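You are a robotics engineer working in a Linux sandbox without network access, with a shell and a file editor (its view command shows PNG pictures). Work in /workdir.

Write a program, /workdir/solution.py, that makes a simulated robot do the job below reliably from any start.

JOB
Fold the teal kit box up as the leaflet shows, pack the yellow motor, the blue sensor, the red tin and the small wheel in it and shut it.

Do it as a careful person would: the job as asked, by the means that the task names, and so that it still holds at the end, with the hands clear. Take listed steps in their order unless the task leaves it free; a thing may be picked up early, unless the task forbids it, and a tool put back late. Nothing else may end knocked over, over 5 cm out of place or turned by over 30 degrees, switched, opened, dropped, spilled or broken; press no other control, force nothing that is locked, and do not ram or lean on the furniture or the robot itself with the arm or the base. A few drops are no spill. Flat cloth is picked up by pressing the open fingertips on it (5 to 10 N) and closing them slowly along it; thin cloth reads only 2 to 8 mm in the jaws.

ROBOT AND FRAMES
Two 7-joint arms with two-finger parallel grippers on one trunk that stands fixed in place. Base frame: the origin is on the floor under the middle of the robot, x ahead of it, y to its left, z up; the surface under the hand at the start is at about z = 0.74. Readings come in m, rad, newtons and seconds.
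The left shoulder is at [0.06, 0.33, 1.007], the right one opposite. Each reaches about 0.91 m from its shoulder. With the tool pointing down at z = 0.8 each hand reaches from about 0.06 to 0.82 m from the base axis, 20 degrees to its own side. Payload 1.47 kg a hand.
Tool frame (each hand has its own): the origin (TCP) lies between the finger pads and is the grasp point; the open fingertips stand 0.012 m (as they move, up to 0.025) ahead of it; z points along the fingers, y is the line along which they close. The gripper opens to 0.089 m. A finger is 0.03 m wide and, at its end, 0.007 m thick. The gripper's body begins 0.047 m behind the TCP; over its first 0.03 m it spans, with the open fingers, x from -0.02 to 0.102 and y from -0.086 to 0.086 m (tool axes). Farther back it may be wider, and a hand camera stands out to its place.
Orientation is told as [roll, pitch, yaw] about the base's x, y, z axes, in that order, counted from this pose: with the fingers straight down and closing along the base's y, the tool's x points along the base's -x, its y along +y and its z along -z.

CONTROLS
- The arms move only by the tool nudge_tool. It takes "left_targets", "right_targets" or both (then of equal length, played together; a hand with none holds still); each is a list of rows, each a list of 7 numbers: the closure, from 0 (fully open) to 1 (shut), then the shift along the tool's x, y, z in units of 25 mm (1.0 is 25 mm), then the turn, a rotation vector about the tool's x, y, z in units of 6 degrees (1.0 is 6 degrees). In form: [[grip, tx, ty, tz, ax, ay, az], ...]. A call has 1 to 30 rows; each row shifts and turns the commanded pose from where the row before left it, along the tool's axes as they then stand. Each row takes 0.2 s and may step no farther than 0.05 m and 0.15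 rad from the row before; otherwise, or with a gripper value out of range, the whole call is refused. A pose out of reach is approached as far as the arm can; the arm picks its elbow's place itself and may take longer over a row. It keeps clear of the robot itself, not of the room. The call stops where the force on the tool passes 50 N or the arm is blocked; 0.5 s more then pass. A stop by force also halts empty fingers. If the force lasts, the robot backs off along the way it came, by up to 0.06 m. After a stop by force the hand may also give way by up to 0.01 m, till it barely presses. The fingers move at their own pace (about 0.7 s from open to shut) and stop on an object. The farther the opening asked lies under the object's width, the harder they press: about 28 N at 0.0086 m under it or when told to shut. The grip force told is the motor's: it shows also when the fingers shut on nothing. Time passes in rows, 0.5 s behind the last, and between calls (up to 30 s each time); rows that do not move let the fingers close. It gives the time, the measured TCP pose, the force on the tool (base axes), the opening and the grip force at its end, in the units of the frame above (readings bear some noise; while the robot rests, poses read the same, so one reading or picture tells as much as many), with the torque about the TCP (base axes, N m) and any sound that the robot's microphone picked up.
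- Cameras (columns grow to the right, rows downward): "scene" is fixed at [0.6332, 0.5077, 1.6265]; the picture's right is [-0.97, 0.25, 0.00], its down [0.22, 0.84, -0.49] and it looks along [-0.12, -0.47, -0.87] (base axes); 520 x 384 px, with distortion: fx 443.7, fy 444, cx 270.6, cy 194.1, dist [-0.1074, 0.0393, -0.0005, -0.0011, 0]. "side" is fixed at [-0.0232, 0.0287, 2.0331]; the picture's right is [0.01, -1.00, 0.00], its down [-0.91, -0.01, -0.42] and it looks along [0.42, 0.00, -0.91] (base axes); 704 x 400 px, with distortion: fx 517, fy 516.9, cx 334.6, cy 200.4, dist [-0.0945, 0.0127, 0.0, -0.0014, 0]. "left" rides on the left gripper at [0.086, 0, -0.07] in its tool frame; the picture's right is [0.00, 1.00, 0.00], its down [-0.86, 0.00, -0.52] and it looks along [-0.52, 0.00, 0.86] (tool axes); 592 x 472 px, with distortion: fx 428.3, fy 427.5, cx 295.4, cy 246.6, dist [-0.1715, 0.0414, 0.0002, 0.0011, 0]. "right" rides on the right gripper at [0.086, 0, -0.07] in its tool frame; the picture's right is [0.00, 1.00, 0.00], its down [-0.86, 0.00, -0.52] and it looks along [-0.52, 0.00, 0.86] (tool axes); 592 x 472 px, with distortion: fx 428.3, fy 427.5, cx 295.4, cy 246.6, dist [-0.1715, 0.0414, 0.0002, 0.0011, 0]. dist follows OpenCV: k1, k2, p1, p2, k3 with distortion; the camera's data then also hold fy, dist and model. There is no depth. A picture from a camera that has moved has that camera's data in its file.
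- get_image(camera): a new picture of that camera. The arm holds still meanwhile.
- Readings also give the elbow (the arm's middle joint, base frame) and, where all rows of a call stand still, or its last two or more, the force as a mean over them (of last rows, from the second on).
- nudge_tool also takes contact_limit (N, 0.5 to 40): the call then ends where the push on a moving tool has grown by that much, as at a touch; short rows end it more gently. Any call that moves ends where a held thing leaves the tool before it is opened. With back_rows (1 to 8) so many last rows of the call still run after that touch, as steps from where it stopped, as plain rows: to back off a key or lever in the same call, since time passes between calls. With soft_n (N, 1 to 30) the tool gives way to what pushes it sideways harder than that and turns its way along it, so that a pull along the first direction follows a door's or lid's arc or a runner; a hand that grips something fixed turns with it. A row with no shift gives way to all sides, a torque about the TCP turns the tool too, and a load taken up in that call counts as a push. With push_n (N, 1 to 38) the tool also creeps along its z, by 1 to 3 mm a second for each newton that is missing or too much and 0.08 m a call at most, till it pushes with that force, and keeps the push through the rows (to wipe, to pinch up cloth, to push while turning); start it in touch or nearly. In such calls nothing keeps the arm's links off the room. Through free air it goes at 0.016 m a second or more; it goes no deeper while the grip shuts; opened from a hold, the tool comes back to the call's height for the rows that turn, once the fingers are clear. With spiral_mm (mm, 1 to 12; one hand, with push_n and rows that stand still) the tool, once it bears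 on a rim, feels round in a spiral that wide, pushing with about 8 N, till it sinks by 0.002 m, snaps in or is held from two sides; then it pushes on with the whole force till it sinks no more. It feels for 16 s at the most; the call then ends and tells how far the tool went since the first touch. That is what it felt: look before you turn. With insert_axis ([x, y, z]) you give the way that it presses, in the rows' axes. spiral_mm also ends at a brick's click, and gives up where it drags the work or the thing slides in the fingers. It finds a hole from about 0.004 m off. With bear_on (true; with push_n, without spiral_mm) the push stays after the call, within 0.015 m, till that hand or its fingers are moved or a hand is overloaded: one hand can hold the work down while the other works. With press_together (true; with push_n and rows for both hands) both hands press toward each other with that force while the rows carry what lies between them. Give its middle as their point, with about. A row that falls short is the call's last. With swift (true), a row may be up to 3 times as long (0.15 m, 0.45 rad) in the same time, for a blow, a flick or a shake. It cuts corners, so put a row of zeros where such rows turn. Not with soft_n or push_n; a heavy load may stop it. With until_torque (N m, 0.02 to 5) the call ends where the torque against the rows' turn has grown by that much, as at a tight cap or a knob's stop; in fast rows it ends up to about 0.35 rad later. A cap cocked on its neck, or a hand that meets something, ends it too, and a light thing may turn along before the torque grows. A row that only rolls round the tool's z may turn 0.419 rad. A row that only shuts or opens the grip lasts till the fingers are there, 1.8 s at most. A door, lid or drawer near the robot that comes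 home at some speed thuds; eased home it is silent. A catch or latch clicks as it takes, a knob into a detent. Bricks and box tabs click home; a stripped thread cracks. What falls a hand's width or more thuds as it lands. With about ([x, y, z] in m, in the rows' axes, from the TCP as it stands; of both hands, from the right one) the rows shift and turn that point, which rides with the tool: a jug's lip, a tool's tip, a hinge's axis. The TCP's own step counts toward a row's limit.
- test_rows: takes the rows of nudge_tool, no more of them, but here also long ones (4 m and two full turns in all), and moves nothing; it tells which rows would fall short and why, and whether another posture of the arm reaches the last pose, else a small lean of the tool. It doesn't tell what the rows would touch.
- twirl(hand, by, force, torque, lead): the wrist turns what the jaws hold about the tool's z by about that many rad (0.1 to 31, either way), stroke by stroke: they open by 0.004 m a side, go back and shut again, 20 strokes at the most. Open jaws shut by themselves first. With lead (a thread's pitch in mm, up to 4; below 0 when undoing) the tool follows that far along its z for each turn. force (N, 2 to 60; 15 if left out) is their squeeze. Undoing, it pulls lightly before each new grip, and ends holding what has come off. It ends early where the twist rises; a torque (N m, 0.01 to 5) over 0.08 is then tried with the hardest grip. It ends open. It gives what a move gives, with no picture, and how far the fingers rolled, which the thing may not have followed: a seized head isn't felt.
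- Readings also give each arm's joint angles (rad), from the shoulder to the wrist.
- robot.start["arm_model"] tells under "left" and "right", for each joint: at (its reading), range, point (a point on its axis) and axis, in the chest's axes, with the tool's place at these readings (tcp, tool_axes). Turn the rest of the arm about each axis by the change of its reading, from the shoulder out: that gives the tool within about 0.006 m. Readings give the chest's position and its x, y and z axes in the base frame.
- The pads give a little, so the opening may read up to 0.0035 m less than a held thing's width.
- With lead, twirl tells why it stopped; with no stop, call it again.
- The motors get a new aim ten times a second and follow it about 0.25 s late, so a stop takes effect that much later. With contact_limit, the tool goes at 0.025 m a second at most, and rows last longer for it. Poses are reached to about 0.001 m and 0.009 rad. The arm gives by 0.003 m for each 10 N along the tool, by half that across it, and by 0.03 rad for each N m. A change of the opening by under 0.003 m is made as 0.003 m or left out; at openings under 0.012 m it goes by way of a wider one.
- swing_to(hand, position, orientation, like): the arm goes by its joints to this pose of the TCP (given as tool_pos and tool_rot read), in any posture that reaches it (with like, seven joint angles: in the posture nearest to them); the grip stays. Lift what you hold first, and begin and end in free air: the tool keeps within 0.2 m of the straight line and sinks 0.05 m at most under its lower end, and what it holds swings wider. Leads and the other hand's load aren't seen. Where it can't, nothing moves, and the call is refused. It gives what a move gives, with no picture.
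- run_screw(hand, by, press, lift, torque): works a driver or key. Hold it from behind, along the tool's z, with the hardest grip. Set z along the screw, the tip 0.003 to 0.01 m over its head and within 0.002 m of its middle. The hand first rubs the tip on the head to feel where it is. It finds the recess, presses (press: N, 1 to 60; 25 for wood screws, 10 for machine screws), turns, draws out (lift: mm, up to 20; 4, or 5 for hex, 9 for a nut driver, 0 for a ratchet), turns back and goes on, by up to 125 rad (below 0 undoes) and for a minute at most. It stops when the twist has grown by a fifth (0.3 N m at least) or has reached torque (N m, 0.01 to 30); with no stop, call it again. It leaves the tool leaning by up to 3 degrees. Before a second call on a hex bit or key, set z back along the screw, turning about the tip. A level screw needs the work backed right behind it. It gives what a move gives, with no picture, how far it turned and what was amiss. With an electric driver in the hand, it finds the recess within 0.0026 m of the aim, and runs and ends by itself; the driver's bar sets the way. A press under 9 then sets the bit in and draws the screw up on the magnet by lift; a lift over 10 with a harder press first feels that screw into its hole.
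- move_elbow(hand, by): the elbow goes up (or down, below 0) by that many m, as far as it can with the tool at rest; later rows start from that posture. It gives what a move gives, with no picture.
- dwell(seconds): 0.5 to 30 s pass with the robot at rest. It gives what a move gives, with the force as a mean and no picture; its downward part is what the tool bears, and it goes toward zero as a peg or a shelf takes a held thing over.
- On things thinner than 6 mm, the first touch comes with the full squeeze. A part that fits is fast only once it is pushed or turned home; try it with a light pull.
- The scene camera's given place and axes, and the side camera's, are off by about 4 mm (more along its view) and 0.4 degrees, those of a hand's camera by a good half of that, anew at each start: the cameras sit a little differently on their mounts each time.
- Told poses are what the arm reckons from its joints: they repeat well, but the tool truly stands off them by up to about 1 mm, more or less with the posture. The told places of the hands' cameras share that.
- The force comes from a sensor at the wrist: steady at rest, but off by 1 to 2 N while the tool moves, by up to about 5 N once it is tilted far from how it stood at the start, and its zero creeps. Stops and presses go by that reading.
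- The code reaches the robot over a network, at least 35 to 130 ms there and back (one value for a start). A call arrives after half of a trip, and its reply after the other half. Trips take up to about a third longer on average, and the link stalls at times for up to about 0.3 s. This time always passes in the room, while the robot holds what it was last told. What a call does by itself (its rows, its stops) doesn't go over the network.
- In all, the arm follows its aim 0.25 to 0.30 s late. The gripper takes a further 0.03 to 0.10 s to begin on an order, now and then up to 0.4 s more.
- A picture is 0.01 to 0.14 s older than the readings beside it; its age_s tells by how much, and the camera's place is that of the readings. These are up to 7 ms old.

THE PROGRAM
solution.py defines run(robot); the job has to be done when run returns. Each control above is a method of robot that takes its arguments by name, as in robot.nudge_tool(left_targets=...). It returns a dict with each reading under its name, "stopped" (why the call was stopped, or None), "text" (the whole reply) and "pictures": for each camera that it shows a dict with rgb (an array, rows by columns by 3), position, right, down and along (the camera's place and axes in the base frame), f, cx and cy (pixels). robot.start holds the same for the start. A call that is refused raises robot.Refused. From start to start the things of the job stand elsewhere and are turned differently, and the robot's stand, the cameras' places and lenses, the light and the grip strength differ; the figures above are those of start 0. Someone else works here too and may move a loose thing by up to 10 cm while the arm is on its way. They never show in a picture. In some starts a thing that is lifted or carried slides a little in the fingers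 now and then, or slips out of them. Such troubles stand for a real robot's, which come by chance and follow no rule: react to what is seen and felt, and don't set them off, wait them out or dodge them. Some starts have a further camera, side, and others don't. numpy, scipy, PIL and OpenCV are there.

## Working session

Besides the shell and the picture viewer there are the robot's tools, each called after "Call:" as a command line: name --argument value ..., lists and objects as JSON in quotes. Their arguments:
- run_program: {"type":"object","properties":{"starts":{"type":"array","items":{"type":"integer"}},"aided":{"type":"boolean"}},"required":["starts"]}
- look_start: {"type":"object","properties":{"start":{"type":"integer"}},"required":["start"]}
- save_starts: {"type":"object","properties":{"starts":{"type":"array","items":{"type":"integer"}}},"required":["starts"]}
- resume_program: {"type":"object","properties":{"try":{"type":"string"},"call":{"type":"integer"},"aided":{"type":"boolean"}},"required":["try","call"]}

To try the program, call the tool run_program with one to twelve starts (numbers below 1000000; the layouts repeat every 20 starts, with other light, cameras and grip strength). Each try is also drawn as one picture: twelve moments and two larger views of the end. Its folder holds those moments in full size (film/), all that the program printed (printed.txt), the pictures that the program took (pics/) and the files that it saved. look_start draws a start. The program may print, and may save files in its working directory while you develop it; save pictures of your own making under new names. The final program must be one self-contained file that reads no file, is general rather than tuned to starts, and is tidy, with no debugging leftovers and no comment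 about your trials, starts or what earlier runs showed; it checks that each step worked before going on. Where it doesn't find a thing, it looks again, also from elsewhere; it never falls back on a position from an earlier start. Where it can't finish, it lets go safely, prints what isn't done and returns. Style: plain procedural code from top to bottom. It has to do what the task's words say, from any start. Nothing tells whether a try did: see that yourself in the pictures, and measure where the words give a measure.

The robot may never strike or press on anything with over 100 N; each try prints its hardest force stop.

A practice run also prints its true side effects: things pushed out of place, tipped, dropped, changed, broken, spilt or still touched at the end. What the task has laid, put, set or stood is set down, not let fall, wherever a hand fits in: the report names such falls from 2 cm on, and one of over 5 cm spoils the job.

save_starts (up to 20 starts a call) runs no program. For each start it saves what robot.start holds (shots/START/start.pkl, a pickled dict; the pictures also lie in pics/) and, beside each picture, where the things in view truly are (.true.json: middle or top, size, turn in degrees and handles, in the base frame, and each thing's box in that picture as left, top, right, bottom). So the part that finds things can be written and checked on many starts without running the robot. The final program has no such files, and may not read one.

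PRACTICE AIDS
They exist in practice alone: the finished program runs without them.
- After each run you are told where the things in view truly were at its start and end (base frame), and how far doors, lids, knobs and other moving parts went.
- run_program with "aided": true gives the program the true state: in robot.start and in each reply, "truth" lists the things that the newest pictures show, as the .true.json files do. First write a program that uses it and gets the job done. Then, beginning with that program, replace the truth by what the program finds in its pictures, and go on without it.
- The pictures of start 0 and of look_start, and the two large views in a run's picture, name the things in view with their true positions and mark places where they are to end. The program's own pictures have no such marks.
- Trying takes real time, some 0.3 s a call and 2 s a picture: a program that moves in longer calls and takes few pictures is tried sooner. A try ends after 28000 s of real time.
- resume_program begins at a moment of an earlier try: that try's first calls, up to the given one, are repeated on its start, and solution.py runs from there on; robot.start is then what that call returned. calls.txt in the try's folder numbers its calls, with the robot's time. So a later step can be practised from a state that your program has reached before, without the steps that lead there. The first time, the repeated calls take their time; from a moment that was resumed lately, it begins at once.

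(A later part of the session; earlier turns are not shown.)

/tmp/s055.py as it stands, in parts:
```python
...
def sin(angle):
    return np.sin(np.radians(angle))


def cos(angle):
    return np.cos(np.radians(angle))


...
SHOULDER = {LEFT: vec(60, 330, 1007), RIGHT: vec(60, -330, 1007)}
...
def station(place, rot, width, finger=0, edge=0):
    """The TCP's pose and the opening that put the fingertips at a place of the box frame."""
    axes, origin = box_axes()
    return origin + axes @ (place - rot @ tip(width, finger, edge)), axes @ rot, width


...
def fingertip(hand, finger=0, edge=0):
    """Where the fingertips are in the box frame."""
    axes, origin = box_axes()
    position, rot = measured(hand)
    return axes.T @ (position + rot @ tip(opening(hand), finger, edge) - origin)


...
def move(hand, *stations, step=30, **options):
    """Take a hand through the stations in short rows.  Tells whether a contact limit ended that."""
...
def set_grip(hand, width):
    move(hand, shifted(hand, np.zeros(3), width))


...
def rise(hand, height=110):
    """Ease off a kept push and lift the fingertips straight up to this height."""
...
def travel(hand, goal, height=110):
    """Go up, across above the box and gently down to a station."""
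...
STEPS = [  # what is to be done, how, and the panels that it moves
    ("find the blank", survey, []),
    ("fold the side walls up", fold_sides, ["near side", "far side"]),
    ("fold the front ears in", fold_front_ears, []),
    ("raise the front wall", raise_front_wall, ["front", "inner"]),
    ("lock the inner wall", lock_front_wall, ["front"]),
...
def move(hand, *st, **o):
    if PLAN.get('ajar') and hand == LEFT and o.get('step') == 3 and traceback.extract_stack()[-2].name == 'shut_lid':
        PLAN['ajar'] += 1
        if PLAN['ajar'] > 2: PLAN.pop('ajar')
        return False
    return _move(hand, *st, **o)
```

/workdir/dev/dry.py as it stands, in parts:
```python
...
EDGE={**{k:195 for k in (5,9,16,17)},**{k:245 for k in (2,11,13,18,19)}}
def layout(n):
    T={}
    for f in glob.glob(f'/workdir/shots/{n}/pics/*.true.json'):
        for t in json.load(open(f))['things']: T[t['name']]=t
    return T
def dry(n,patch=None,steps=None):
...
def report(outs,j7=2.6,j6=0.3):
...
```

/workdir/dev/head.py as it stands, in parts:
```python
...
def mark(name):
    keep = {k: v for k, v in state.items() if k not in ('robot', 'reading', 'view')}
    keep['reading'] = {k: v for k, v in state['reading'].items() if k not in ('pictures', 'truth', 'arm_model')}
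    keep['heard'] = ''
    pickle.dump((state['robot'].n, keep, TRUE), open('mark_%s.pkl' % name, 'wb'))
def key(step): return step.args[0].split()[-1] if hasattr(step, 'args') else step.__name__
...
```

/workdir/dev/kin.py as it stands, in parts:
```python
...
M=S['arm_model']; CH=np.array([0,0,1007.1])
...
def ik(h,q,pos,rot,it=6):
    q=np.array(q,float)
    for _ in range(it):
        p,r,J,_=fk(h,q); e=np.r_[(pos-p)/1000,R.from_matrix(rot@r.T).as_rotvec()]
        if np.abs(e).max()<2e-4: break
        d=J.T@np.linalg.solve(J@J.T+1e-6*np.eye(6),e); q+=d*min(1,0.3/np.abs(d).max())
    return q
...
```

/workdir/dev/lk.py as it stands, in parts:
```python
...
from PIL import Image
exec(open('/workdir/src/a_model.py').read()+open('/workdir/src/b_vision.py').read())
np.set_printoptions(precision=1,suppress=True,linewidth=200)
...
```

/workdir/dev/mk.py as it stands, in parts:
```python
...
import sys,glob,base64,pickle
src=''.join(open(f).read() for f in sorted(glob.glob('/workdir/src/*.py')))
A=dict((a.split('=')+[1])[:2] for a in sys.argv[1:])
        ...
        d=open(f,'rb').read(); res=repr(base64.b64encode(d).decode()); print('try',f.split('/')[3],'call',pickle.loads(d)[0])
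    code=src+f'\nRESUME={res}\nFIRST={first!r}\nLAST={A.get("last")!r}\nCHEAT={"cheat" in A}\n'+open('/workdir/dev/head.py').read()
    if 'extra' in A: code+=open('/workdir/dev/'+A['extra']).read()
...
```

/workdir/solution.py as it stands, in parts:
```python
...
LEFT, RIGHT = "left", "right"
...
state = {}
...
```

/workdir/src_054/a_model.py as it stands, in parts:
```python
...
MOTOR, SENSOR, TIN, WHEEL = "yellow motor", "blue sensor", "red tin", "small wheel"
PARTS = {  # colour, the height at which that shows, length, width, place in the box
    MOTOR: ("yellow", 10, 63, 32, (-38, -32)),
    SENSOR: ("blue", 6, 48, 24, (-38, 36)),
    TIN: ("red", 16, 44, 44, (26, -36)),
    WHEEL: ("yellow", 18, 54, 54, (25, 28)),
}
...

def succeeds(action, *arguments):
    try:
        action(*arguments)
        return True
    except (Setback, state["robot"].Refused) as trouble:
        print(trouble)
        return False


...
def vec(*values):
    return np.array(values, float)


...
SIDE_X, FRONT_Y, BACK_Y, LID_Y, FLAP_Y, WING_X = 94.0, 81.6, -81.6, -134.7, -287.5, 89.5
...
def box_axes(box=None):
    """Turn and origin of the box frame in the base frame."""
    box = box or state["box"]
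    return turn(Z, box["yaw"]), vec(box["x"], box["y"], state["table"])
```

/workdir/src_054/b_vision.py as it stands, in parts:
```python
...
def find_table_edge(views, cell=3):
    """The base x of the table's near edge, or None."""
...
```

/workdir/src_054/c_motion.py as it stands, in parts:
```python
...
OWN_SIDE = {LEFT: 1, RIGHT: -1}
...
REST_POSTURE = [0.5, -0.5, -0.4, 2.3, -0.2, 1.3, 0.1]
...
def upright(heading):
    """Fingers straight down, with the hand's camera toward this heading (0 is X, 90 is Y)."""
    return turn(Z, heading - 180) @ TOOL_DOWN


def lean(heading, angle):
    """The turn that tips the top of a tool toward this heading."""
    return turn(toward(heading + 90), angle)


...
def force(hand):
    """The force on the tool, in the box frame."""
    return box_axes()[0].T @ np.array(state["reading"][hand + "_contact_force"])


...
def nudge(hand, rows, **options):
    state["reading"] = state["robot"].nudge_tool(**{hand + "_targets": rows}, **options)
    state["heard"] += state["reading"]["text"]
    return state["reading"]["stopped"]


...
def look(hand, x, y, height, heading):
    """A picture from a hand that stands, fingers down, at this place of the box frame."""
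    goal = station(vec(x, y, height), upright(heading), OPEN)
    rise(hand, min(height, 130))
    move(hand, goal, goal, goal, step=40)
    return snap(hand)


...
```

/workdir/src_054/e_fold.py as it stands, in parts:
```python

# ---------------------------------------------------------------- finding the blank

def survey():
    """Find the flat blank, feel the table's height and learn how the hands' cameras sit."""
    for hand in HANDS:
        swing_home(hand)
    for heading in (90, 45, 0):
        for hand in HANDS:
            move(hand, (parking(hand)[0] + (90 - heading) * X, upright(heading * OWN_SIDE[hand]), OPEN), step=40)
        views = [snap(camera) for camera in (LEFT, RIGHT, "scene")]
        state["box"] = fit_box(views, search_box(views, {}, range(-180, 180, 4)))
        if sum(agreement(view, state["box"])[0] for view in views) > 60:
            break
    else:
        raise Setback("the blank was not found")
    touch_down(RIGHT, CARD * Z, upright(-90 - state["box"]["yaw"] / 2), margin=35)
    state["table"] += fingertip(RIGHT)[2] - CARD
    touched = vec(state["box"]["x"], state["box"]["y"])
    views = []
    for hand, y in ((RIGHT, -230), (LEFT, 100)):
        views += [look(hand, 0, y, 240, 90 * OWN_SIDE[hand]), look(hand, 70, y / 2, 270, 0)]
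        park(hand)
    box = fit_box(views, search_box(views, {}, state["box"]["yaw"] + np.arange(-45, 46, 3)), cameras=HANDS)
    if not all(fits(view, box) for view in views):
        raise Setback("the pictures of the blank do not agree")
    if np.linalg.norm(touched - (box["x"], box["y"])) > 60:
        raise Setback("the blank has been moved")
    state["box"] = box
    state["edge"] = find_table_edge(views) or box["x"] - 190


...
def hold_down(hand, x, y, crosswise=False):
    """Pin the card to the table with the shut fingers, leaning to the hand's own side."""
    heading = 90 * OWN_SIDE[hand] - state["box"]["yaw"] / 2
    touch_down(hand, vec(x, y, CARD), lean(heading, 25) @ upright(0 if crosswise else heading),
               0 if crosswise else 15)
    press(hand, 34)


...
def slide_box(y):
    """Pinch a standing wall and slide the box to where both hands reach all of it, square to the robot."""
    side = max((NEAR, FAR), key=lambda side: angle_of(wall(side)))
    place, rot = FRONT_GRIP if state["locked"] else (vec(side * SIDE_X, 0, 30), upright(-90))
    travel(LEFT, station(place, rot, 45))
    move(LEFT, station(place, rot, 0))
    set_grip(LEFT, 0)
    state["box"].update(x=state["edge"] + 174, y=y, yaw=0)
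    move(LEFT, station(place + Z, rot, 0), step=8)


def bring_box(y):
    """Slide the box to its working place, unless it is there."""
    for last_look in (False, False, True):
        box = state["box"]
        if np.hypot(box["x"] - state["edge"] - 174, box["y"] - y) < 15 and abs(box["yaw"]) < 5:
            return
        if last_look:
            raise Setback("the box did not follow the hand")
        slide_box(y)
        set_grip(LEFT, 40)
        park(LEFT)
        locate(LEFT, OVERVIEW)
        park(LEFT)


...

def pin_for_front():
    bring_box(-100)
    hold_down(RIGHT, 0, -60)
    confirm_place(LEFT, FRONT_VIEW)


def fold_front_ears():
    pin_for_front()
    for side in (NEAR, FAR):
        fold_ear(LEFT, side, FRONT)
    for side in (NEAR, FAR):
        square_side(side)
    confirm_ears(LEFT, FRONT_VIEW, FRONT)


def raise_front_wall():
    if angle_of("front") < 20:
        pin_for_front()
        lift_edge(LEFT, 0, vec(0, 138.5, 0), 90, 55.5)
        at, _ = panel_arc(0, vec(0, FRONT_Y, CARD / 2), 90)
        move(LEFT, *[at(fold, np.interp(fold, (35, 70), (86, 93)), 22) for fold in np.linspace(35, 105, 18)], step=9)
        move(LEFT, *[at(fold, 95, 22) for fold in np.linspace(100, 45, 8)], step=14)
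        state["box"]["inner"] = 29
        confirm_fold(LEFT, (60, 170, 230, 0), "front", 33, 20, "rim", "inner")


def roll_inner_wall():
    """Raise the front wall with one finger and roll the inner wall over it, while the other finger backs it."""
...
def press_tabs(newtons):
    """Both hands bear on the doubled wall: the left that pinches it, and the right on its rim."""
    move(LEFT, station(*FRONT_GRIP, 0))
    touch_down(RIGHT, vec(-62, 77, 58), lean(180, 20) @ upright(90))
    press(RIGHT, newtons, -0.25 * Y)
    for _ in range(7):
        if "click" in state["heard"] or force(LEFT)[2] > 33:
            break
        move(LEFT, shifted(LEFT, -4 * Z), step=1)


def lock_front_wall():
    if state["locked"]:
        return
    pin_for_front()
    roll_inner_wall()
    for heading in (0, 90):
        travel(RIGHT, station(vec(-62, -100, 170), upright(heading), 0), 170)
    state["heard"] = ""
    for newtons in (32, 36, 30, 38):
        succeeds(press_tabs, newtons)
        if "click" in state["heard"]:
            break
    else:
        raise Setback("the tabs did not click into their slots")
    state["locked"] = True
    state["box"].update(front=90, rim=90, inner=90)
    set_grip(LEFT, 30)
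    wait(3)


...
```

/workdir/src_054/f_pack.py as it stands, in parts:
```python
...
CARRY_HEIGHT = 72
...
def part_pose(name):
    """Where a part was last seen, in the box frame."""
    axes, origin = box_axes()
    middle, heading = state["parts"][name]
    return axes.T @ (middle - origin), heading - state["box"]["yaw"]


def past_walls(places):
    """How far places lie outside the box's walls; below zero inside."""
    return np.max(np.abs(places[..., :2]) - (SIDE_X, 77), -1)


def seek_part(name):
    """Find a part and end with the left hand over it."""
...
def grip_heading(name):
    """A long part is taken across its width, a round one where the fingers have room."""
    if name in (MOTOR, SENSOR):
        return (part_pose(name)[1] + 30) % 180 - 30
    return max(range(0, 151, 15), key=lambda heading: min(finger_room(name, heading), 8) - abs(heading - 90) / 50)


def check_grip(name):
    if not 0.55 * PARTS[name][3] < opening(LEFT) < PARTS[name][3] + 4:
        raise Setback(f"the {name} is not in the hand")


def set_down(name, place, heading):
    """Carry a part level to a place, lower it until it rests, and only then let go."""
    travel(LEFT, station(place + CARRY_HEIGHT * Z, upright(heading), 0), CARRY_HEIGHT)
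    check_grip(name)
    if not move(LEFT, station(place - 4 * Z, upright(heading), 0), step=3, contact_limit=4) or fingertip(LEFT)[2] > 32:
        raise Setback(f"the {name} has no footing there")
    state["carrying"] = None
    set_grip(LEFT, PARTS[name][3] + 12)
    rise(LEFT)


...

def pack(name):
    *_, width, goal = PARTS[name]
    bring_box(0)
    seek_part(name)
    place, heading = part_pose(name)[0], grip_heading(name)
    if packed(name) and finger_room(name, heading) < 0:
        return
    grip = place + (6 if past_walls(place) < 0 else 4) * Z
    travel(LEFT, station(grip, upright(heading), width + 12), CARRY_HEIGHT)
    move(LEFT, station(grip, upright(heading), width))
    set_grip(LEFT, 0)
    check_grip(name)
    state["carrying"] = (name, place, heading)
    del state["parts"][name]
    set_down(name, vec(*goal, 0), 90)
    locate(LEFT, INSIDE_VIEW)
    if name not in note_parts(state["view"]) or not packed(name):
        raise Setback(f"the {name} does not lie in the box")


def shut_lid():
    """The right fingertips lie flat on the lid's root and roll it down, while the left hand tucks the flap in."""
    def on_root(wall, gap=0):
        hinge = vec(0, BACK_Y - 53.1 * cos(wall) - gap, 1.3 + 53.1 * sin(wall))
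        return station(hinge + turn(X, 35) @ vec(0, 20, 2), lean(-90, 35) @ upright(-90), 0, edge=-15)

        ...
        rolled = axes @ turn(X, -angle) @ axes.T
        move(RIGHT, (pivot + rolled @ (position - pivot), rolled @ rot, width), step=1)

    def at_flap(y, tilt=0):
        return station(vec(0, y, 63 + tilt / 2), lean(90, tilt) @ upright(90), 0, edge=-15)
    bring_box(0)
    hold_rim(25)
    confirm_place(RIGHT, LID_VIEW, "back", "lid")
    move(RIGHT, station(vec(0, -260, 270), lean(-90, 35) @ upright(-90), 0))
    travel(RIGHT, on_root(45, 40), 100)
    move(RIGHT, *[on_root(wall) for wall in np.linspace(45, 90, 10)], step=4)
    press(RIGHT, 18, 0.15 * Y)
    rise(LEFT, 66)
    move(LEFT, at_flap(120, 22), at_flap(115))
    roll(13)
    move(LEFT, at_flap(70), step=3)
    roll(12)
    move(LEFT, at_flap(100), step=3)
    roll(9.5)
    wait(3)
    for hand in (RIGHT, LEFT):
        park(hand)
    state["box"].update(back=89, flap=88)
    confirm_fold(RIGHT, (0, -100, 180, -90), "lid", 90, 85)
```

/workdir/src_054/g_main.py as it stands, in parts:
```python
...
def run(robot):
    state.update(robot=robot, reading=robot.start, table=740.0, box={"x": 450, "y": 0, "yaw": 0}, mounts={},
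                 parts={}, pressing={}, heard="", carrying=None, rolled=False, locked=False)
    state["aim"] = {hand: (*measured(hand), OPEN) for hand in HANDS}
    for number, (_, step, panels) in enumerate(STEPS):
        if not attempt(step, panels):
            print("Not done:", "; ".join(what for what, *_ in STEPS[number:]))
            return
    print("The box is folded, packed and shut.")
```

View /workdir/dev/a.png

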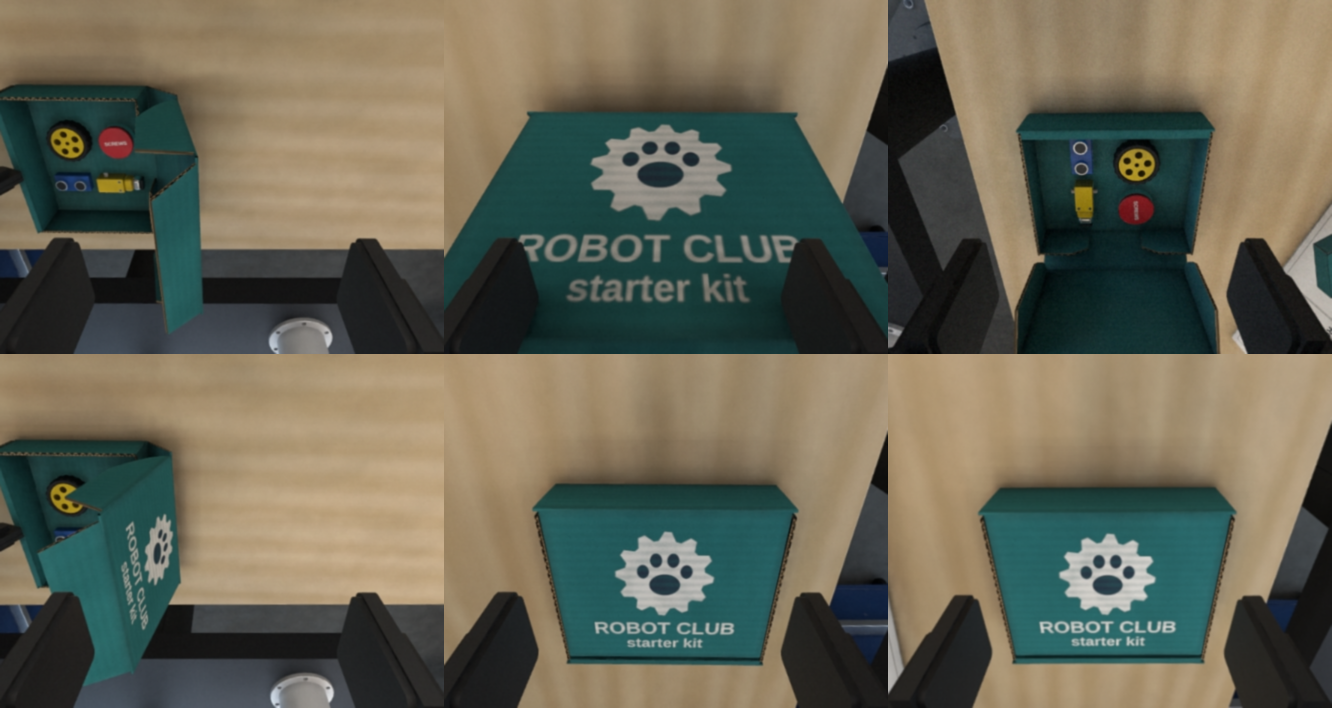

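```bash
cd /workdir && python3 - <<'E'
def sub(f,a,b):
    s=open(f).read(); assert s.count(a)==1,(f,a,s.count(a)); open(f,'w').write(s.replace(a,b))
sub('src/f_pack.py','(0, -100, 180, -90), "lid"','(0, -130, 250, -90), "lid"')
sub('src/g_main.py','box={"x": 450, "y": 0, "yaw": 0}','box={"x": 0, "y": 0, "yaw": 0}')
E
python3 dev/mk.py final; awk 'length>120{print FILENAME": "FNR": "length}' src/*.py; python3 -m pyflakes solution.py 2>&1 | head; python3 -m pycodestyle --max-line-length=120 solution.py 2>&1 | head -20; cat dev/dry.py; grep -h SURVEY runs/05[345]*/log.txt | cut -c1-60
```

```text
python3.13: No module named pyflakes
python3.13: No module named pycodestyle
"""dry run: record commanded rows for a layout, then follow them with min-norm IK"""
import sys,json,glob,traceback,numpy as np
sys.path.insert(0,'/workdir/dev')
import kin
from scipy.spatial.transform import Rotation as R
EDGE={**{k:195 for k in (5,9,16,17)},**{k:245 for k in (2,11,13,18,19)}}
def layout(n):
    T={}
    for f in glob.glob(f'/workdir/shots/{n}/pics/*.true.json'):
        for t in json.load(open(f))['things']: T[t['name']]=t
    return T
def dry(n,patch=None,steps=None):
    G={}; exec(''.join(open(f).read() for f in sorted(glob.glob('/workdir/src/*.py'))),G)
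    T=layout(n); st=G['state']; out=[]; TD=G['TOOL_DOWN']
    q={h:np.array(kin.M[h]['at']) for h in kin.M}; pose={h:list(kin.fk(h,q[h])[:2]) for h in q}; op={h:88.8 for h in q}
    def reading():
        r={'text':'click','stopped':None}
        for h in q:
            r.update({h+'_tool_pos':pose[h][0]/1000,h+'_tool_rot':R.from_matrix(pose[h][1]@TD).as_euler('xyz'),h+'_opening':op[h]/1000,h+'_contact_force':[0,0,30],h+'_joint angles':q[h]})
        return r
    def tag():
        w=[f.name for f in traceback.extract_stack() if f.filename=='<string>' and f.name not in('nudge','move','run','attempt','succeeds')]
        return '>'.join(w[:4])
    class Rob:
        Refused=KeyError; start=None
        def nudge_tool(s,**k):
            t=tag()
            for h in q:
                for row in k.get(h+'_targets',[]):
                    p,r=pose[h]; b=[p+r@np.array(row[1:4])*25,r@R.from_rotvec(np.array(row[4:])*6,degrees=True).as_matrix()]
                    if np.any(row[1:]):
                        old=q[h]; q[h]=kin.track(h,old,pose[h],b,1)
                        out.append((t,h,q[h],np.abs(q[h]-old),kin.fk(h,q[h])[3][3],b[0]))
                    pose[h]=b; op[h]=88.8*(1-row[0])
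            return reading()
        def swing_to(s,hand,position,orientation,like):
            pose[hand]=[np.array(position)*1000,R.from_euler('xyz',orientation).as_matrix()@TD]
            q[hand]=kin.ik(hand,like,*pose[hand],it=40); out.append((tag(),hand,q[hand],np.zeros(7),kin.fk(hand,q[hand])[3][3],pose[hand][0])); return reading()
        def dwell(s,seconds): return reading()
    rob=Rob(); rob.start=reading()
    mv=G['move']
    def move(h,*s,**o):
        if o.get('contact_limit',9)<=4:
            a=st['aim'][h]; mv(h,G['between'](a,s[-1],0.9 if o['contact_limit']==4 else 0.58),step=o['step']); return True
        return mv(h,*s,**o)
    b=T['teal kit box']
    def survey():
        for h in q: G['swing_home'](h)
        st['box']=dict(x=b['centre'][0]*1000,y=b['centre'][1]*1000,yaw=b['yaw']%360-180); st['edge']=EDGE.get(n,295)
        G['touch_down']('right',G['Z']*2.6,G['upright'](-90-st['box']['yaw']/2),margin=35)
        for hand,y in (('right',-230),('left',100)):
            G['look'](hand,0,y,240,90*G['OWN_SIDE'][hand]); G['look'](hand,70,y/2,270,0); G['park'](hand)
    def locate(h,spot,*p): G['look'](h,*spot); st['view']=None; return 0
    def find_part(v,name): return np.array([*T[name]['centre'][:2],0.74])*1000,T[name]['yaw']
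    G.update(move=move,snap=lambda c:None,locate=locate,ear_angle=lambda v,n:90,find_part=find_part,check_grip=lambda n:None,packed=lambda n:n not in st['parts'] or st.setdefault('seen',{}).setdefault(n,0) or st['seen'].update({n:1}),print=lambda *a:print(n,*a) if 'is folded' not in a[0] else None)
    G['STEPS'][0]=('s',survey,[]); G['survey']=survey
    if steps: G['STEPS'][:]=G['STEPS'][:steps]
    if patch: patch(G)
    G['run'](rob); return out
def report(outs,j7=2.6,j6=0.3):
    W={}
    for n,out in outs.items():
        for t,h,qq,dq,el,p in out:
            w=W.setdefault((t,h),dict(j7=(0,0),j6=(9,0),j4=(0,0),j13=(0,0),j5=(0,0),ey=(999,0)))
            w['j7']=max(w['j7'],(abs(qq[6]),n)); w['j6']=min(w['j6'],(qq[5],n)); w['j4']=max(w['j4'],(qq[3],n)); w['j13']=max(w['j13'],(max(abs(qq[0]),abs(qq[2])),n)); w['j5']=max(w['j5'],(abs(qq[4]),n)); w['ey']=min(w['ey'],(abs(el[1]),n))
    for (t,h),w in W.items():
        if w['j7'][0]>j7 or w['j6'][0]<j6 or w['j4'][0]>3.0 or w['j13'][0]>2.5:
            print('%-62s %s'%(t[-62:],h[0]),' '.join('%s %.2f(%d)'%(k,*v) if k!='ey' else 'ey %.0f'%v[0] for k,v in w.items()))
if __name__=='__main__':
    report({n:dry(n,steps=None if n in (0,5,9,13,16,17) else 2) for n in range(20)},2.6,-9)
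  SURVEY table 740.2 edge 294  d(-1,0,0.3) {'left': array([0
  SURVEY table 740.8 edge 246  d(-0,1,-0.6) {'left': array([
  SURVEY table 740.7 edge 196  d(-1,1,0.1) {'left': array([ 
  SURVEY table 740.6 edge 244  d(-0,1,0.5) {'left': array([ 
  SURVEY table 740.0 edge 294  d(0,1,0.9) {'left': array([-0
  SURVEY table 740.1 edge 246  d(0,1,0.1) {'left': array([ 3
  SURVEY table 740.0 edge 298  d(-2,1,0.5) {'left': array([-
  SURVEY table 740.6 edge 298  d(-1,1,-0.4) {'left': array([
  SURVEY table 740.2 edge 294  d(0,2,-0.0) {'left': array([ 
  SURVEY table 741.2 edge 294  d(0,1,0.4) {'left': array([-0
  SURVEY table 740.4 edge 298  d(-1,2,-0.3) {'left': array([
  SURVEY table 740.4 edge 294  d(-0,1,-0.1) {'left': array([
  SURVEY table 740.6 edge 246  d(1,1,0.2) {'left': array([ 3
  SURVEY table 740.1 edge 196  d(-0,2,0.2) {'left': array([-
```

```bash
cd /workdir/dev && python3 - <<'E'
from dry import *
import dry as D
rows=[]
for n in range(20):
    T=layout(n); b=T['teal kit box']; e=EDGE.get(n,295); x,y,yaw=b['centre'][0]*1000,b['centre'][1]*1000,b['yaw']%360-180
    R_=np.array([[np.cos(np.radians(yaw)),-np.sin(np.radians(yaw))],[np.sin(np.radians(yaw)),np.cos(np.radians(yaw))]])
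    room=min((R_@[-147,v])[0]+x for v in (35,-35))-e
    P=np.array([T[k]['centre'][:2] for k in T if k.split()[-1] in('motor','sensor','tin','wheel')])*1000
    print(n,e,'dx %.0f y %.0f yaw %.0f room %.0f'%(x-e,y,yaw,room),'parts x',(P[:,0].min()-e).round(),(P[:,0].max()-e).round(),'y',P[:,1].min().round(),P[:,1].max().round())
rng=np.random.default_rng(1); base=layout(0); outs={}; desc={}
for k in range(100,160):
    e=rng.choice([195,245,295]); T=json.loads(json.dumps(base)); dx=rng.uniform(165,240); y=rng.uniform(-120,50); yaw=rng.uniform(-42,42)
    T['teal kit box'].update(centre=[(e+dx)/1000,y/1000,.741],yaw=180+yaw); EDGE[k]=e
    D.layout=lambda n,T=T:T
    outs[k]=D.dry(k,steps=2); desc[k]=(int(e),round(dx),round(y),round(yaw))
report(outs,2.8,-9)
print([(desc[k],round(max(abs(o[2][6]) for o in outs[k]),2)) for k in outs if max(abs(o[2][6]) for o in outs[k])>2.8])
E
```

```text
0 295 dx 218 y -12 yaw -19 room 68 parts x 67.0 353.0 y 246.0 300.0
1 295 dx 196 y -20 yaw -27 room 49 parts x 58.0 322.0 y 224.0 250.0
2 245 dx 197 y -24 yaw -12 room 46 parts x 90.0 331.0 y 234.0 261.0
3 295 dx 230 y -39 yaw -12 room 79 parts x 84.0 317.0 y 227.0 306.0
4 295 dx 222 y -99 yaw -12 room 71 parts x 82.0 345.0 y 215.0 258.0
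5 195 dx 225 y -41 yaw 5 room 76 parts x 93.0 343.0 y 223.0 296.0
6 295 dx 148 y -44 yaw -16 room -3 parts x 96.0 333.0 y 211.0 263.0
7 295 dx 195 y -46 yaw -5 room 46 parts x 84.0 308.0 y 195.0 248.0
8 295 dx 213 y -55 yaw -24 room 64 parts x 105.0 327.0 y 219.0 260.0
9 195 dx 171 y -103 yaw 11 room 20 parts x 98.0 330.0 y 171.0 255.0
10 295 dx 152 y 22 yaw 38 room 15 parts x 67.0 334.0 y 257.0 308.0
11 245 dx 215 y -12 yaw -32 room 72 parts x 81.0 333.0 y 246.0 299.0
12 295 dx 223 y -107 yaw -2 room 75 parts x 96.0 319.0 y 182.0 259.0
13 245 dx 196 y 39 yaw -1 room 48 parts x 76.0 331.0 y 273.0 338.0
14 295 dx 203 y -100 yaw -25 room 55 parts x 60.0 300.0 y 174.0 257.0
15 295 dx 170 y -79 yaw 15 room 19 parts x 78.0 303.0 y 196.0 231.0
16 195 dx 231 y -76 yaw 12 room 80 parts x 81.0 330.0 y 197.0 226.0
17 195 dx 217 y -78 yaw -4 room 68 parts x 93.0 326.0 y 235.0 302.0
18 245 dx 186 y -28 yaw -28 room 40 parts x 68.0 324.0 y 208.0 239.0
19 245 dx 215 y -37 yaw -2 room 67 parts x 63.0 354.0 y 203.0 258.0
look                                                           l j7 3.13(130) j6 1.16(116) j4 2.42(106) j13 0.67(126) j5 0.19(106) ey 155
[((245, 236, -95, 38), np.float64(3.01)), ((195, 206, -87, 42), np.float64(3.13)), ((195, 188, -22, 40), np.float64(2.91)), ((295, 204, -95, 39), np.float64(3.02)), ((295, 188, -53, 37), np.float64(2.91)), ((295, 166, -36, 40), np.float64(2.94)), ((195, 240, -75, 29), np.float64(2.84))]
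```

```bash
cd /workdir && python3 - <<'E'
def sub(f,a,b):
    s=open(f).read(); assert s.count(a)==1,(f,a,s.count(a)); open(f,'w').write(s.replace(a,b))
sub('src/e_fold.py','''        views += [look(hand, 0, y, 240, 90 * OWN_SIDE[hand]), look(hand, 70, y / 2, 270, 0)]''',
'''        views += [look(hand, 0, y, 240, easy_heading(hand)), look(hand, 70, y / 2, 270, 0)]''')
sub('src/e_fold.py','''upright(-90 - state["box"]["yaw"] / 2), margin=35)''','''upright(easy_heading(RIGHT)), margin=35)''')
sub('src/e_fold.py','''    heading = 90 * OWN_SIDE[hand] - state["box"]["yaw"] / 2
''','''    heading = easy_heading(hand)
''')
sub('src/c_motion.py','''def lean(heading, angle):''','''def easy_heading(hand):
    """Toward a hand's own side, half way between the box's axis and the robot's."""
    return 90 * OWN_SIDE[hand] - state["box"]["yaw"] / 2


def lean(heading, angle):''')
sub('src/e_fold.py','''    state["edge"] = find_table_edge(views) or box["x"] - 190
''','''    state["edge"] = find_table_edge(views) or box["x"] - WORK_DEPTH  # with no edge in sight, work where it lies
''')
sub('src/e_fold.py','''# ---------------------------------------------------------------- finding the blank

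''','''# ---------------------------------------------------------------- finding the blank

WORK_DEPTH = 174  # from the table's near edge to the middle of the box while it is worked on


''')
sub('src/e_fold.py','''x=state["edge"] + 174, y=y''','''x=state["edge"] + WORK_DEPTH, y=y''')
sub('src/e_fold.py','''box["x"] - state["edge"] - 174, box''','''box["x"] - state["edge"] - WORK_DEPTH, box''')
# clicks
sub('src/c_motion.py','''    state["heard"] += state["reading"]["text"]
''','''    state["clicked"] |= "click" in state["reading"]["text"]
''')
sub('src/e_fold.py','''        if "click" in state["heard"] or force(LEFT)[2] > 33:''','''        if state["clicked"] or force(LEFT)[2] > 33:''')
sub('src/e_fold.py','''    pin_for_front()
    roll_inner_wall()
''','''    pin_for_front()
    state["clicked"] = False
    roll_inner_wall()
''')
sub('src/e_fold.py','''    state["heard"] = ""
''','')
sub('src/e_fold.py','''        if "click" in state["heard"]:
''','''        if state["clicked"]:
''')
sub('src/g_main.py','heard="", carrying=None, rolled=False, locked=False','carrying=None, rolled=False, clicked=False, locked=False')
sub('src/b_vision.py','''else None



def ear_angle''','''else None


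def ear_angle''')
sub('dev/head.py',"    keep['heard'] = ''\n","")
sub('dev/dry.py',"G['look'](hand,0,y,240,90*G['OWN_SIDE'][hand])","G['look'](hand,0,y,240,G['easy_heading'](hand))")
sub('dev/mk.py',"src=''.join(open(f).read() for f in sorted(glob.glob('/workdir/src/*.py')))","src='\\n\\n\\n'.join(open(f).read().strip('\\n') for f in sorted(glob.glob('/workdir/src/*.py')))+'\\n'")
E
python3 dev/mk.py final; python3 - <<'E'
import ast,re
s=open('/workdir/solution.py').read(); t=ast.parse(s)
names=[n.name for n in t.body if isinstance(n,(ast.FunctionDef,ast.ClassDef))]
for n in t.body:
    if isinstance(n,ast.Assign): names+=[x.id for x in ast.walk(n.targets[0]) if isinstance(x,ast.Name)]
    if isinstance(n,(ast.Import,ast.ImportFrom)): names+=[a.asname or a.name for a in n.names]
loads=[x.id for x in ast.walk(t) if isinstance(x,ast.Name) and isinstance(x.ctx,ast.Load)]
print('unused',[n for n in names if n not in loads],'dup',{n for n in names if names.count(n)>1})
for f in ast.walk(t):
    if isinstance(f,ast.FunctionDef):
        st={x.id for x in ast.walk(f) if isinstance(x,ast.Name) and isinstance(x.ctx,ast.Store)}|{a.arg for a in f.args.args}
        ld={x.id for x in ast.walk(f) if isinstance(x,ast.Name) and isinstance(x.ctx,ast.Load)}
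        if st-ld-{'_'}: print(f.name,'unused locals',st-ld-{'_'})
        sh=(st&set(names))
        if sh: print(f.name,'shadows',sh)
print('long',[i+1 for i,l in enumerate(s.split('\n')) if len(l)>120],'triple blank',s.count('\n\n\n\n'),'lines',s.count('\n'))
print([n.name for n in t.body if isinstance(n,ast.FunctionDef) and not ast.get_docstring(n)])
E
cd dev && python3 -c "
from dry import *
report({n:dry(n) for n in (0,5,10,11)},2.7,-9)"
```

```text
unused ['run'] dup set()
shut_lid shadows {'wall'}
on_root shadows {'wall'}
long [] triple blank 0 lines 1179
['succeeds', 'sin', 'cos', 'vec', 'toward', 'mirrored', 'fits', 'measured', 'opening', 'closure', 'nudge', 'wait', 'between', 'angle_between', 'rows_along', 'set_grip', 'push', 'snap', 'angle_of', 'require', 'confirm_ears', 'ear', 'wall', 'pin_for_front', 'fold_front_ears', 'raise_front_wall', 'lock_front_wall', 'check_grip', 'pack', 'run']
<module>>fold_sides>fold_side>fold_panel                       l j7 2.75(10) j6 0.35(11) j4 2.51(11) j13 0.67(0) j5 0.26(10) ey 222
<module>>fold_lid_edges>fold_panel><genexpr>                   r j7 1.95(11) j6 0.24(5) j4 3.13(5) j13 0.65(5) j5 0.72(11) ey 279
<module>>pack>travel                                           l j7 2.18(10) j6 0.37(11) j4 3.08(5) j13 0.44(0) j5 0.32(0) ey 264
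<module>>pack                                                  l j7 2.16(10) j6 0.38(11) j4 3.08(5) j13 0.44(0) j5 0.31(0) ey 264
<module>>pack>set_down>travel                                  l j7 2.56(5) j6 0.43(10) j4 3.07(5) j13 0.90(0) j5 0.31(0) ey 207
```

```bash
cd /workdir/dev && python3 - <<'E'
import kin,numpy as np
exec(open('../src/a_model.py').read()); exec(open('../src/c_motion.py').read())
print([ (np.round(r,2)) for r in kin.M['left']['range']] if 'range' in kin.M['left'] else kin.M['left'].keys())
for d in (160,180,190,200,210,230):
    out=[]
    for z in (768,836,882,1000):
        q=kin.ik('left',REST_POSTURE,np.array([60+d*.96,330-d*.28,z]),upright(90),it=60)
        out.append('%.2f/%.2f'%(q[3],q[5]))
    print(d,out)
E
grep -h "seek_part\|pack>" ../runs/055_start5/joints.txt | awk '{print $1,$2,$3,$4,$5,$6,$7,$8,$9,$10,$11}' | head -12
```

```text
[array([-3.05,  3.05]), array([-2.02,  2.06]), array([-3.05,  3.05]), array([-0.05,  3.16]), array([-3.05,  3.05]), array([-1.66,  3.11]), array([-3.05,  3.05])]
160 ['3.34/0.65', '3.23/1.16', '3.11/1.33', '2.75/1.61']
180 ['3.26/0.52', '3.18/1.01', '3.07/1.21', '2.73/1.54']
190 ['3.23/0.48', '3.15/0.96', '3.05/1.16', '2.71/1.51']
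200 ['3.19/0.45', '3.12/0.91', '3.02/1.12', '2.70/1.48']
210 ['3.16/0.43', '3.09/0.86', '3.00/1.08', '2.68/1.45']
230 ['3.09/0.40', '3.03/0.80', '2.95/1.01', '2.65/1.40']
```

```bash
cd /workdir && python3 - <<'E'
def sub(f,a,b):
    s=open(f).read(); assert s.count(a)==1,(f,a,s.count(a)); open(f,'w').write(s.replace(a,b))
f='src/f_pack.py'
sub(f,'''def check_grip(name):''','''def over_part(place, heading, width):
    """A station of the left hand.  Close under its shoulder the tool leans away, as the elbow bends no farther."""
    axes, origin = box_axes()
    x, y, _ = place - axes.T @ (SHOULDER[LEFT] - origin)
    tilt = np.interp(np.hypot(x, y), (150, 220), (16, 0))
    return station(place + tilt / 4 * Z, lean(np.degrees(np.arctan2(y, x)), tilt) @ upright(heading), width)


def check_grip(name):''')
sub(f,'''    travel(LEFT, station(place + CARRY_HEIGHT * Z, upright(heading), 0), CARRY_HEIGHT)
    check_grip(name)
    if not move(LEFT, station(place - 4 * Z, upright(heading), 0), step=3, contact_limit=4) or fingertip(LEFT)[2] > 32:
''','''    travel(LEFT, over_part(place + CARRY_HEIGHT * Z, heading, 0), CARRY_HEIGHT)
    check_grip(name)
    if not move(LEFT, over_part(place - 4 * Z, heading, 0), step=3, contact_limit=4) or fingertip(LEFT)[2] > 32:
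''')
sub(f,'''def set_down(name, place, heading):
    """Carry a part level to a place, lower it until it rests, and only then let go."""''','''def pick_up(name, place, heading):
    grip, width = place + (6 if past_walls(place) < 0 else 4) * Z, PARTS[name][3]
    travel(LEFT, over_part(grip, heading, width + 12), CARRY_HEIGHT)
    move(LEFT, over_part(grip, heading, width))
    set_grip(LEFT, 0)
    check_grip(name)
    state["carrying"] = (name, place, heading)
    del state["parts"][name]


def set_down(name, place, heading):
    """Carry a part to a place, lower it until it rests, and only then let go."""''')
sub(f,'''def pack(name):
    *_, width, goal = PARTS[name]
    bring_box(0)
''','''def pack(name):
    """Lay a part in its place on the box's floor, unless it already lies inside, hemmed in and out of the way."""
    bring_box(0)
''')
sub(f,'''    grip = place + (6 if past_walls(place) < 0 else 4) * Z
    travel(LEFT, station(grip, upright(heading), width + 12), CARRY_HEIGHT)
    move(LEFT, station(grip, upright(heading), width))
    set_grip(LEFT, 0)
    check_grip(name)
    state["carrying"] = (name, place, heading)
    del state["parts"][name]
    set_down(name, vec(*goal, 0), 90)
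''','''    pick_up(name, place, heading)
    set_down(name, vec(*PARTS[name][4], 0), 90)
''')
sub(f,'''    def on_root(wall, gap=0):
        hinge = vec(0, BACK_Y - 53.1 * cos(wall) - gap, 1.3 + 53.1 * sin(wall))''','''    def on_root(fold, gap=0):
        hinge = vec(0, BACK_Y - 53.1 * cos(fold) - gap, 1.3 + 53.1 * sin(fold))''')
sub(f,'''[on_root(wall) for wall in np.linspace''','''[on_root(fold) for fold in np.linspace''')
sub(f,'''    move(RIGHT, station(vec(0, -260, 270), lean(-90, 35) @ upright(-90), 0))
''','''    # Push the back wall upright and bear on its top edge, which lowers the lid and pins the box.
    move(RIGHT, station(vec(0, -260, 270), lean(-90, 35) @ upright(-90), 0))
''')
sub(f,'''    rise(LEFT, 66)
''','''    # Guide the flap behind the front wall, then roll the lid home.
    rise(LEFT, 66)
''')
f='src/e_fold.py'
sub(f,'''def fold_front_ears():
''','''def fold_front_ears():
    """The ears go in, and the side walls are squared so that the inner wall will pass over the ears."""
''')
sub(f,'''def raise_front_wall():
''','''def raise_front_wall():
    """Lift the inner wall by its edge, and with it the front wall, so that a finger can get under them."""
''')
sub(f,'''def lock_front_wall():
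''','''def lock_front_wall():
    """Double the front wall over the ears and press it down until its tabs click into the floor's slots."""
''')
sub('src/a_model.py','''def succeeds(action, *arguments):
''','''def succeeds(action, *arguments):
    """Carry out an action and tell whether it worked; if not, print why."""
''')
E
cat > dev/x_near.py <<'E'

def carry(name, x, y):
    seek_part(name); pick_up(name, part_pose(name)[0], grip_heading(name))
    axes, origin = box_axes(); set_down(name, axes.T @ (vec(x, y, state['table']) - origin), 90 - state['box']['yaw'])
    state['robot'].get_image(camera='left')
def t1(): carry(MOTOR, 232, 320)
def t2(): carry(MOTOR, 300, 380)
def t3(): carry(TIN, 235, 290)
def t4(): carry(TIN, 420, 330)
def t5(): carry(SENSOR, 222, 300)
def t6(): carry(SENSOR, 350, 230)
STEPS[1:] = [(f.__name__, f, []) for f in (t1, t2, t3, t4, t5, t6)]
E
python3 dev/mk.py extra=x_near.py
```

```text
(no output)
```

Call:
run_program --starts '[5]' --aided true

```text
start 5: the program ran to its end; ended at 285 s after 153 calls; force stops 0; side effects: none; picture: runs/056_start5/film.png
truly, at the start (base frame, m): teal kit box middle [0.42, -0.041, 0.741], turned -175.0 degrees; yellow motor middle [0.288, 0.277, 0.749], turned -110.0 degrees; teal kit box inside top [0.42, -0.043, 0.743], turned -175.0 degrees; blue sensor middle [0.345, 0.223, 0.749], turned -89.0 degrees; red tin middle [0.409, 0.237, 0.749], turned -113.0 degrees; small wheel middle [0.538, 0.296, 0.749], turned -53.0 degrees; teal kit box left side middle [0.54, -0.032, 0.741], turned to 0.0 degrees (shut 90.0, open 0.0); teal kit box front wall middle [0.411, 0.066, 0.741], turned to -0.0 degrees (shut 90.0, open 0.0); teal kit box left front ear middle [0.531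, 0.076, 0.741], turned to -0.0 degrees (shut 90.0, open 0.0); teal kit box back wall middle [0.429, -0.149, 0.741], turned to -0.0 degrees (shut 90.0, open 0.0); teal kit box wall top middle [0.409, 0.096, 0.741], turned to -0.0 degrees (shut 90.0, open 0.0); box leaflet middle [0.709, -0.062, 0.873], turned -101.0 degrees; teal kit box left back ear middle [0.549, -0.139, 0.741], turned to 0.0 degrees (shut 90.0, open 0.0); teal kit box inner wall middle [0.406, 0.126, 0.741], turned to -0.0 degrees (shut 90.0, open 0.0); teal kit box right side middle [0.3, -0.051, 0.741], turned to 0.0 degrees (shut 90.0, open 0.0); teal kit box right front ear middle [0.291, 0.056, 0.741], turned to -0.0 degrees (shut 90.0, open 0.0)
truly, at the end (base frame, m): teal kit box middle [0.42, -0.041, 0.741], turned -175.0 degrees; yellow motor middle [0.3, 0.382, 0.749], turned -90.0 degrees; teal kit box inside top [0.42, -0.043, 0.743], turned -175.0 degrees; blue sensor middle [0.35, 0.232, 0.749], turned -90.0 degrees; red tin middle [0.42, 0.331, 0.749], turned -123.0 degrees; small wheel middle [0.538, 0.296, 0.749], turned -53.0 degrees; teal kit box lid flap middle [0.445, -0.35, 0.741], turned to 0.0 degrees (shut 90.0, open 0.0); teal kit box lid middle [0.437, -0.252, 0.742], turned to -0.0 degrees (shut 90.0, open 0.0); teal kit box right lid wing middle [0.328, -0.264, 0.742], turned to -0.0 degrees (shut 90.0, open 0.0); teal kit box left lid wing middle [0.547, -0.246, 0.742], turned to -0.0 degrees (shut 90.0, open 0.0); teal kit box back wall middle [0.429, -0.149, 0.742], turned to 0.0 degrees (shut 90.0, open 0.0); teal kit box right back ear middle [0.309, -0.158, 0.742], turned to 0.0 degrees (shut 90.0, open 0.0); teal kit box inner wall middle [0.406, 0.126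, 0.741], turned to -0.0 degrees (shut 90.0, open 0.0); teal kit box wall top middle [0.409, 0.096, 0.741], turned to -0.0 degrees (shut 90.0, open 0.0); teal kit box left back ear middle [0.549, -0.139, 0.742], turned to 0.0 degrees (shut 90.0, open 0.0); teal kit box front wall middle [0.411, 0.066, 0.741], turned to -0.0 degrees (shut 90.0, open 0.0)
truly, parts that move: teal kit box left side turns from 90 (shut) to 0 (open) degrees: 0 at the start, 0 to 0 on the way, 0 at the end; teal kit box front wall turns from 90 (shut) to 0 (open) degrees: -0 at the start, -0 to -0 on the way, -0 at the end; teal kit box left front ear turns from 90 (shut) to 0 (open) degrees: -0 at the start, -0 to -0 on the way, -0 at the end; teal kit box back wall turns from 90 (shut) to 0 (open) degrees: -0 at the start, -0 to -0 on the way, 0 at the end; teal kit box wall top turns from 90 (shut) to 0 (open) degrees: -0 at the start, -0 to -0 on the way, -0 at the end; teal kit box left back ear turns from 90 (shut) to 0 (open) degrees: 0 at the start, 0 to 0 on the way, 0 at the end; teal kit box inner wall turns from 90 (shut) to 0 (open) degrees: -0 at the start, -0 to -0 on the way, -0 at the end; teal kit box right side turns from 90 (shut) to 0 (open) degrees: 0 at the start, 0 to 0 on the way, 0 at the end
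The box is folded, packed and shut.
```

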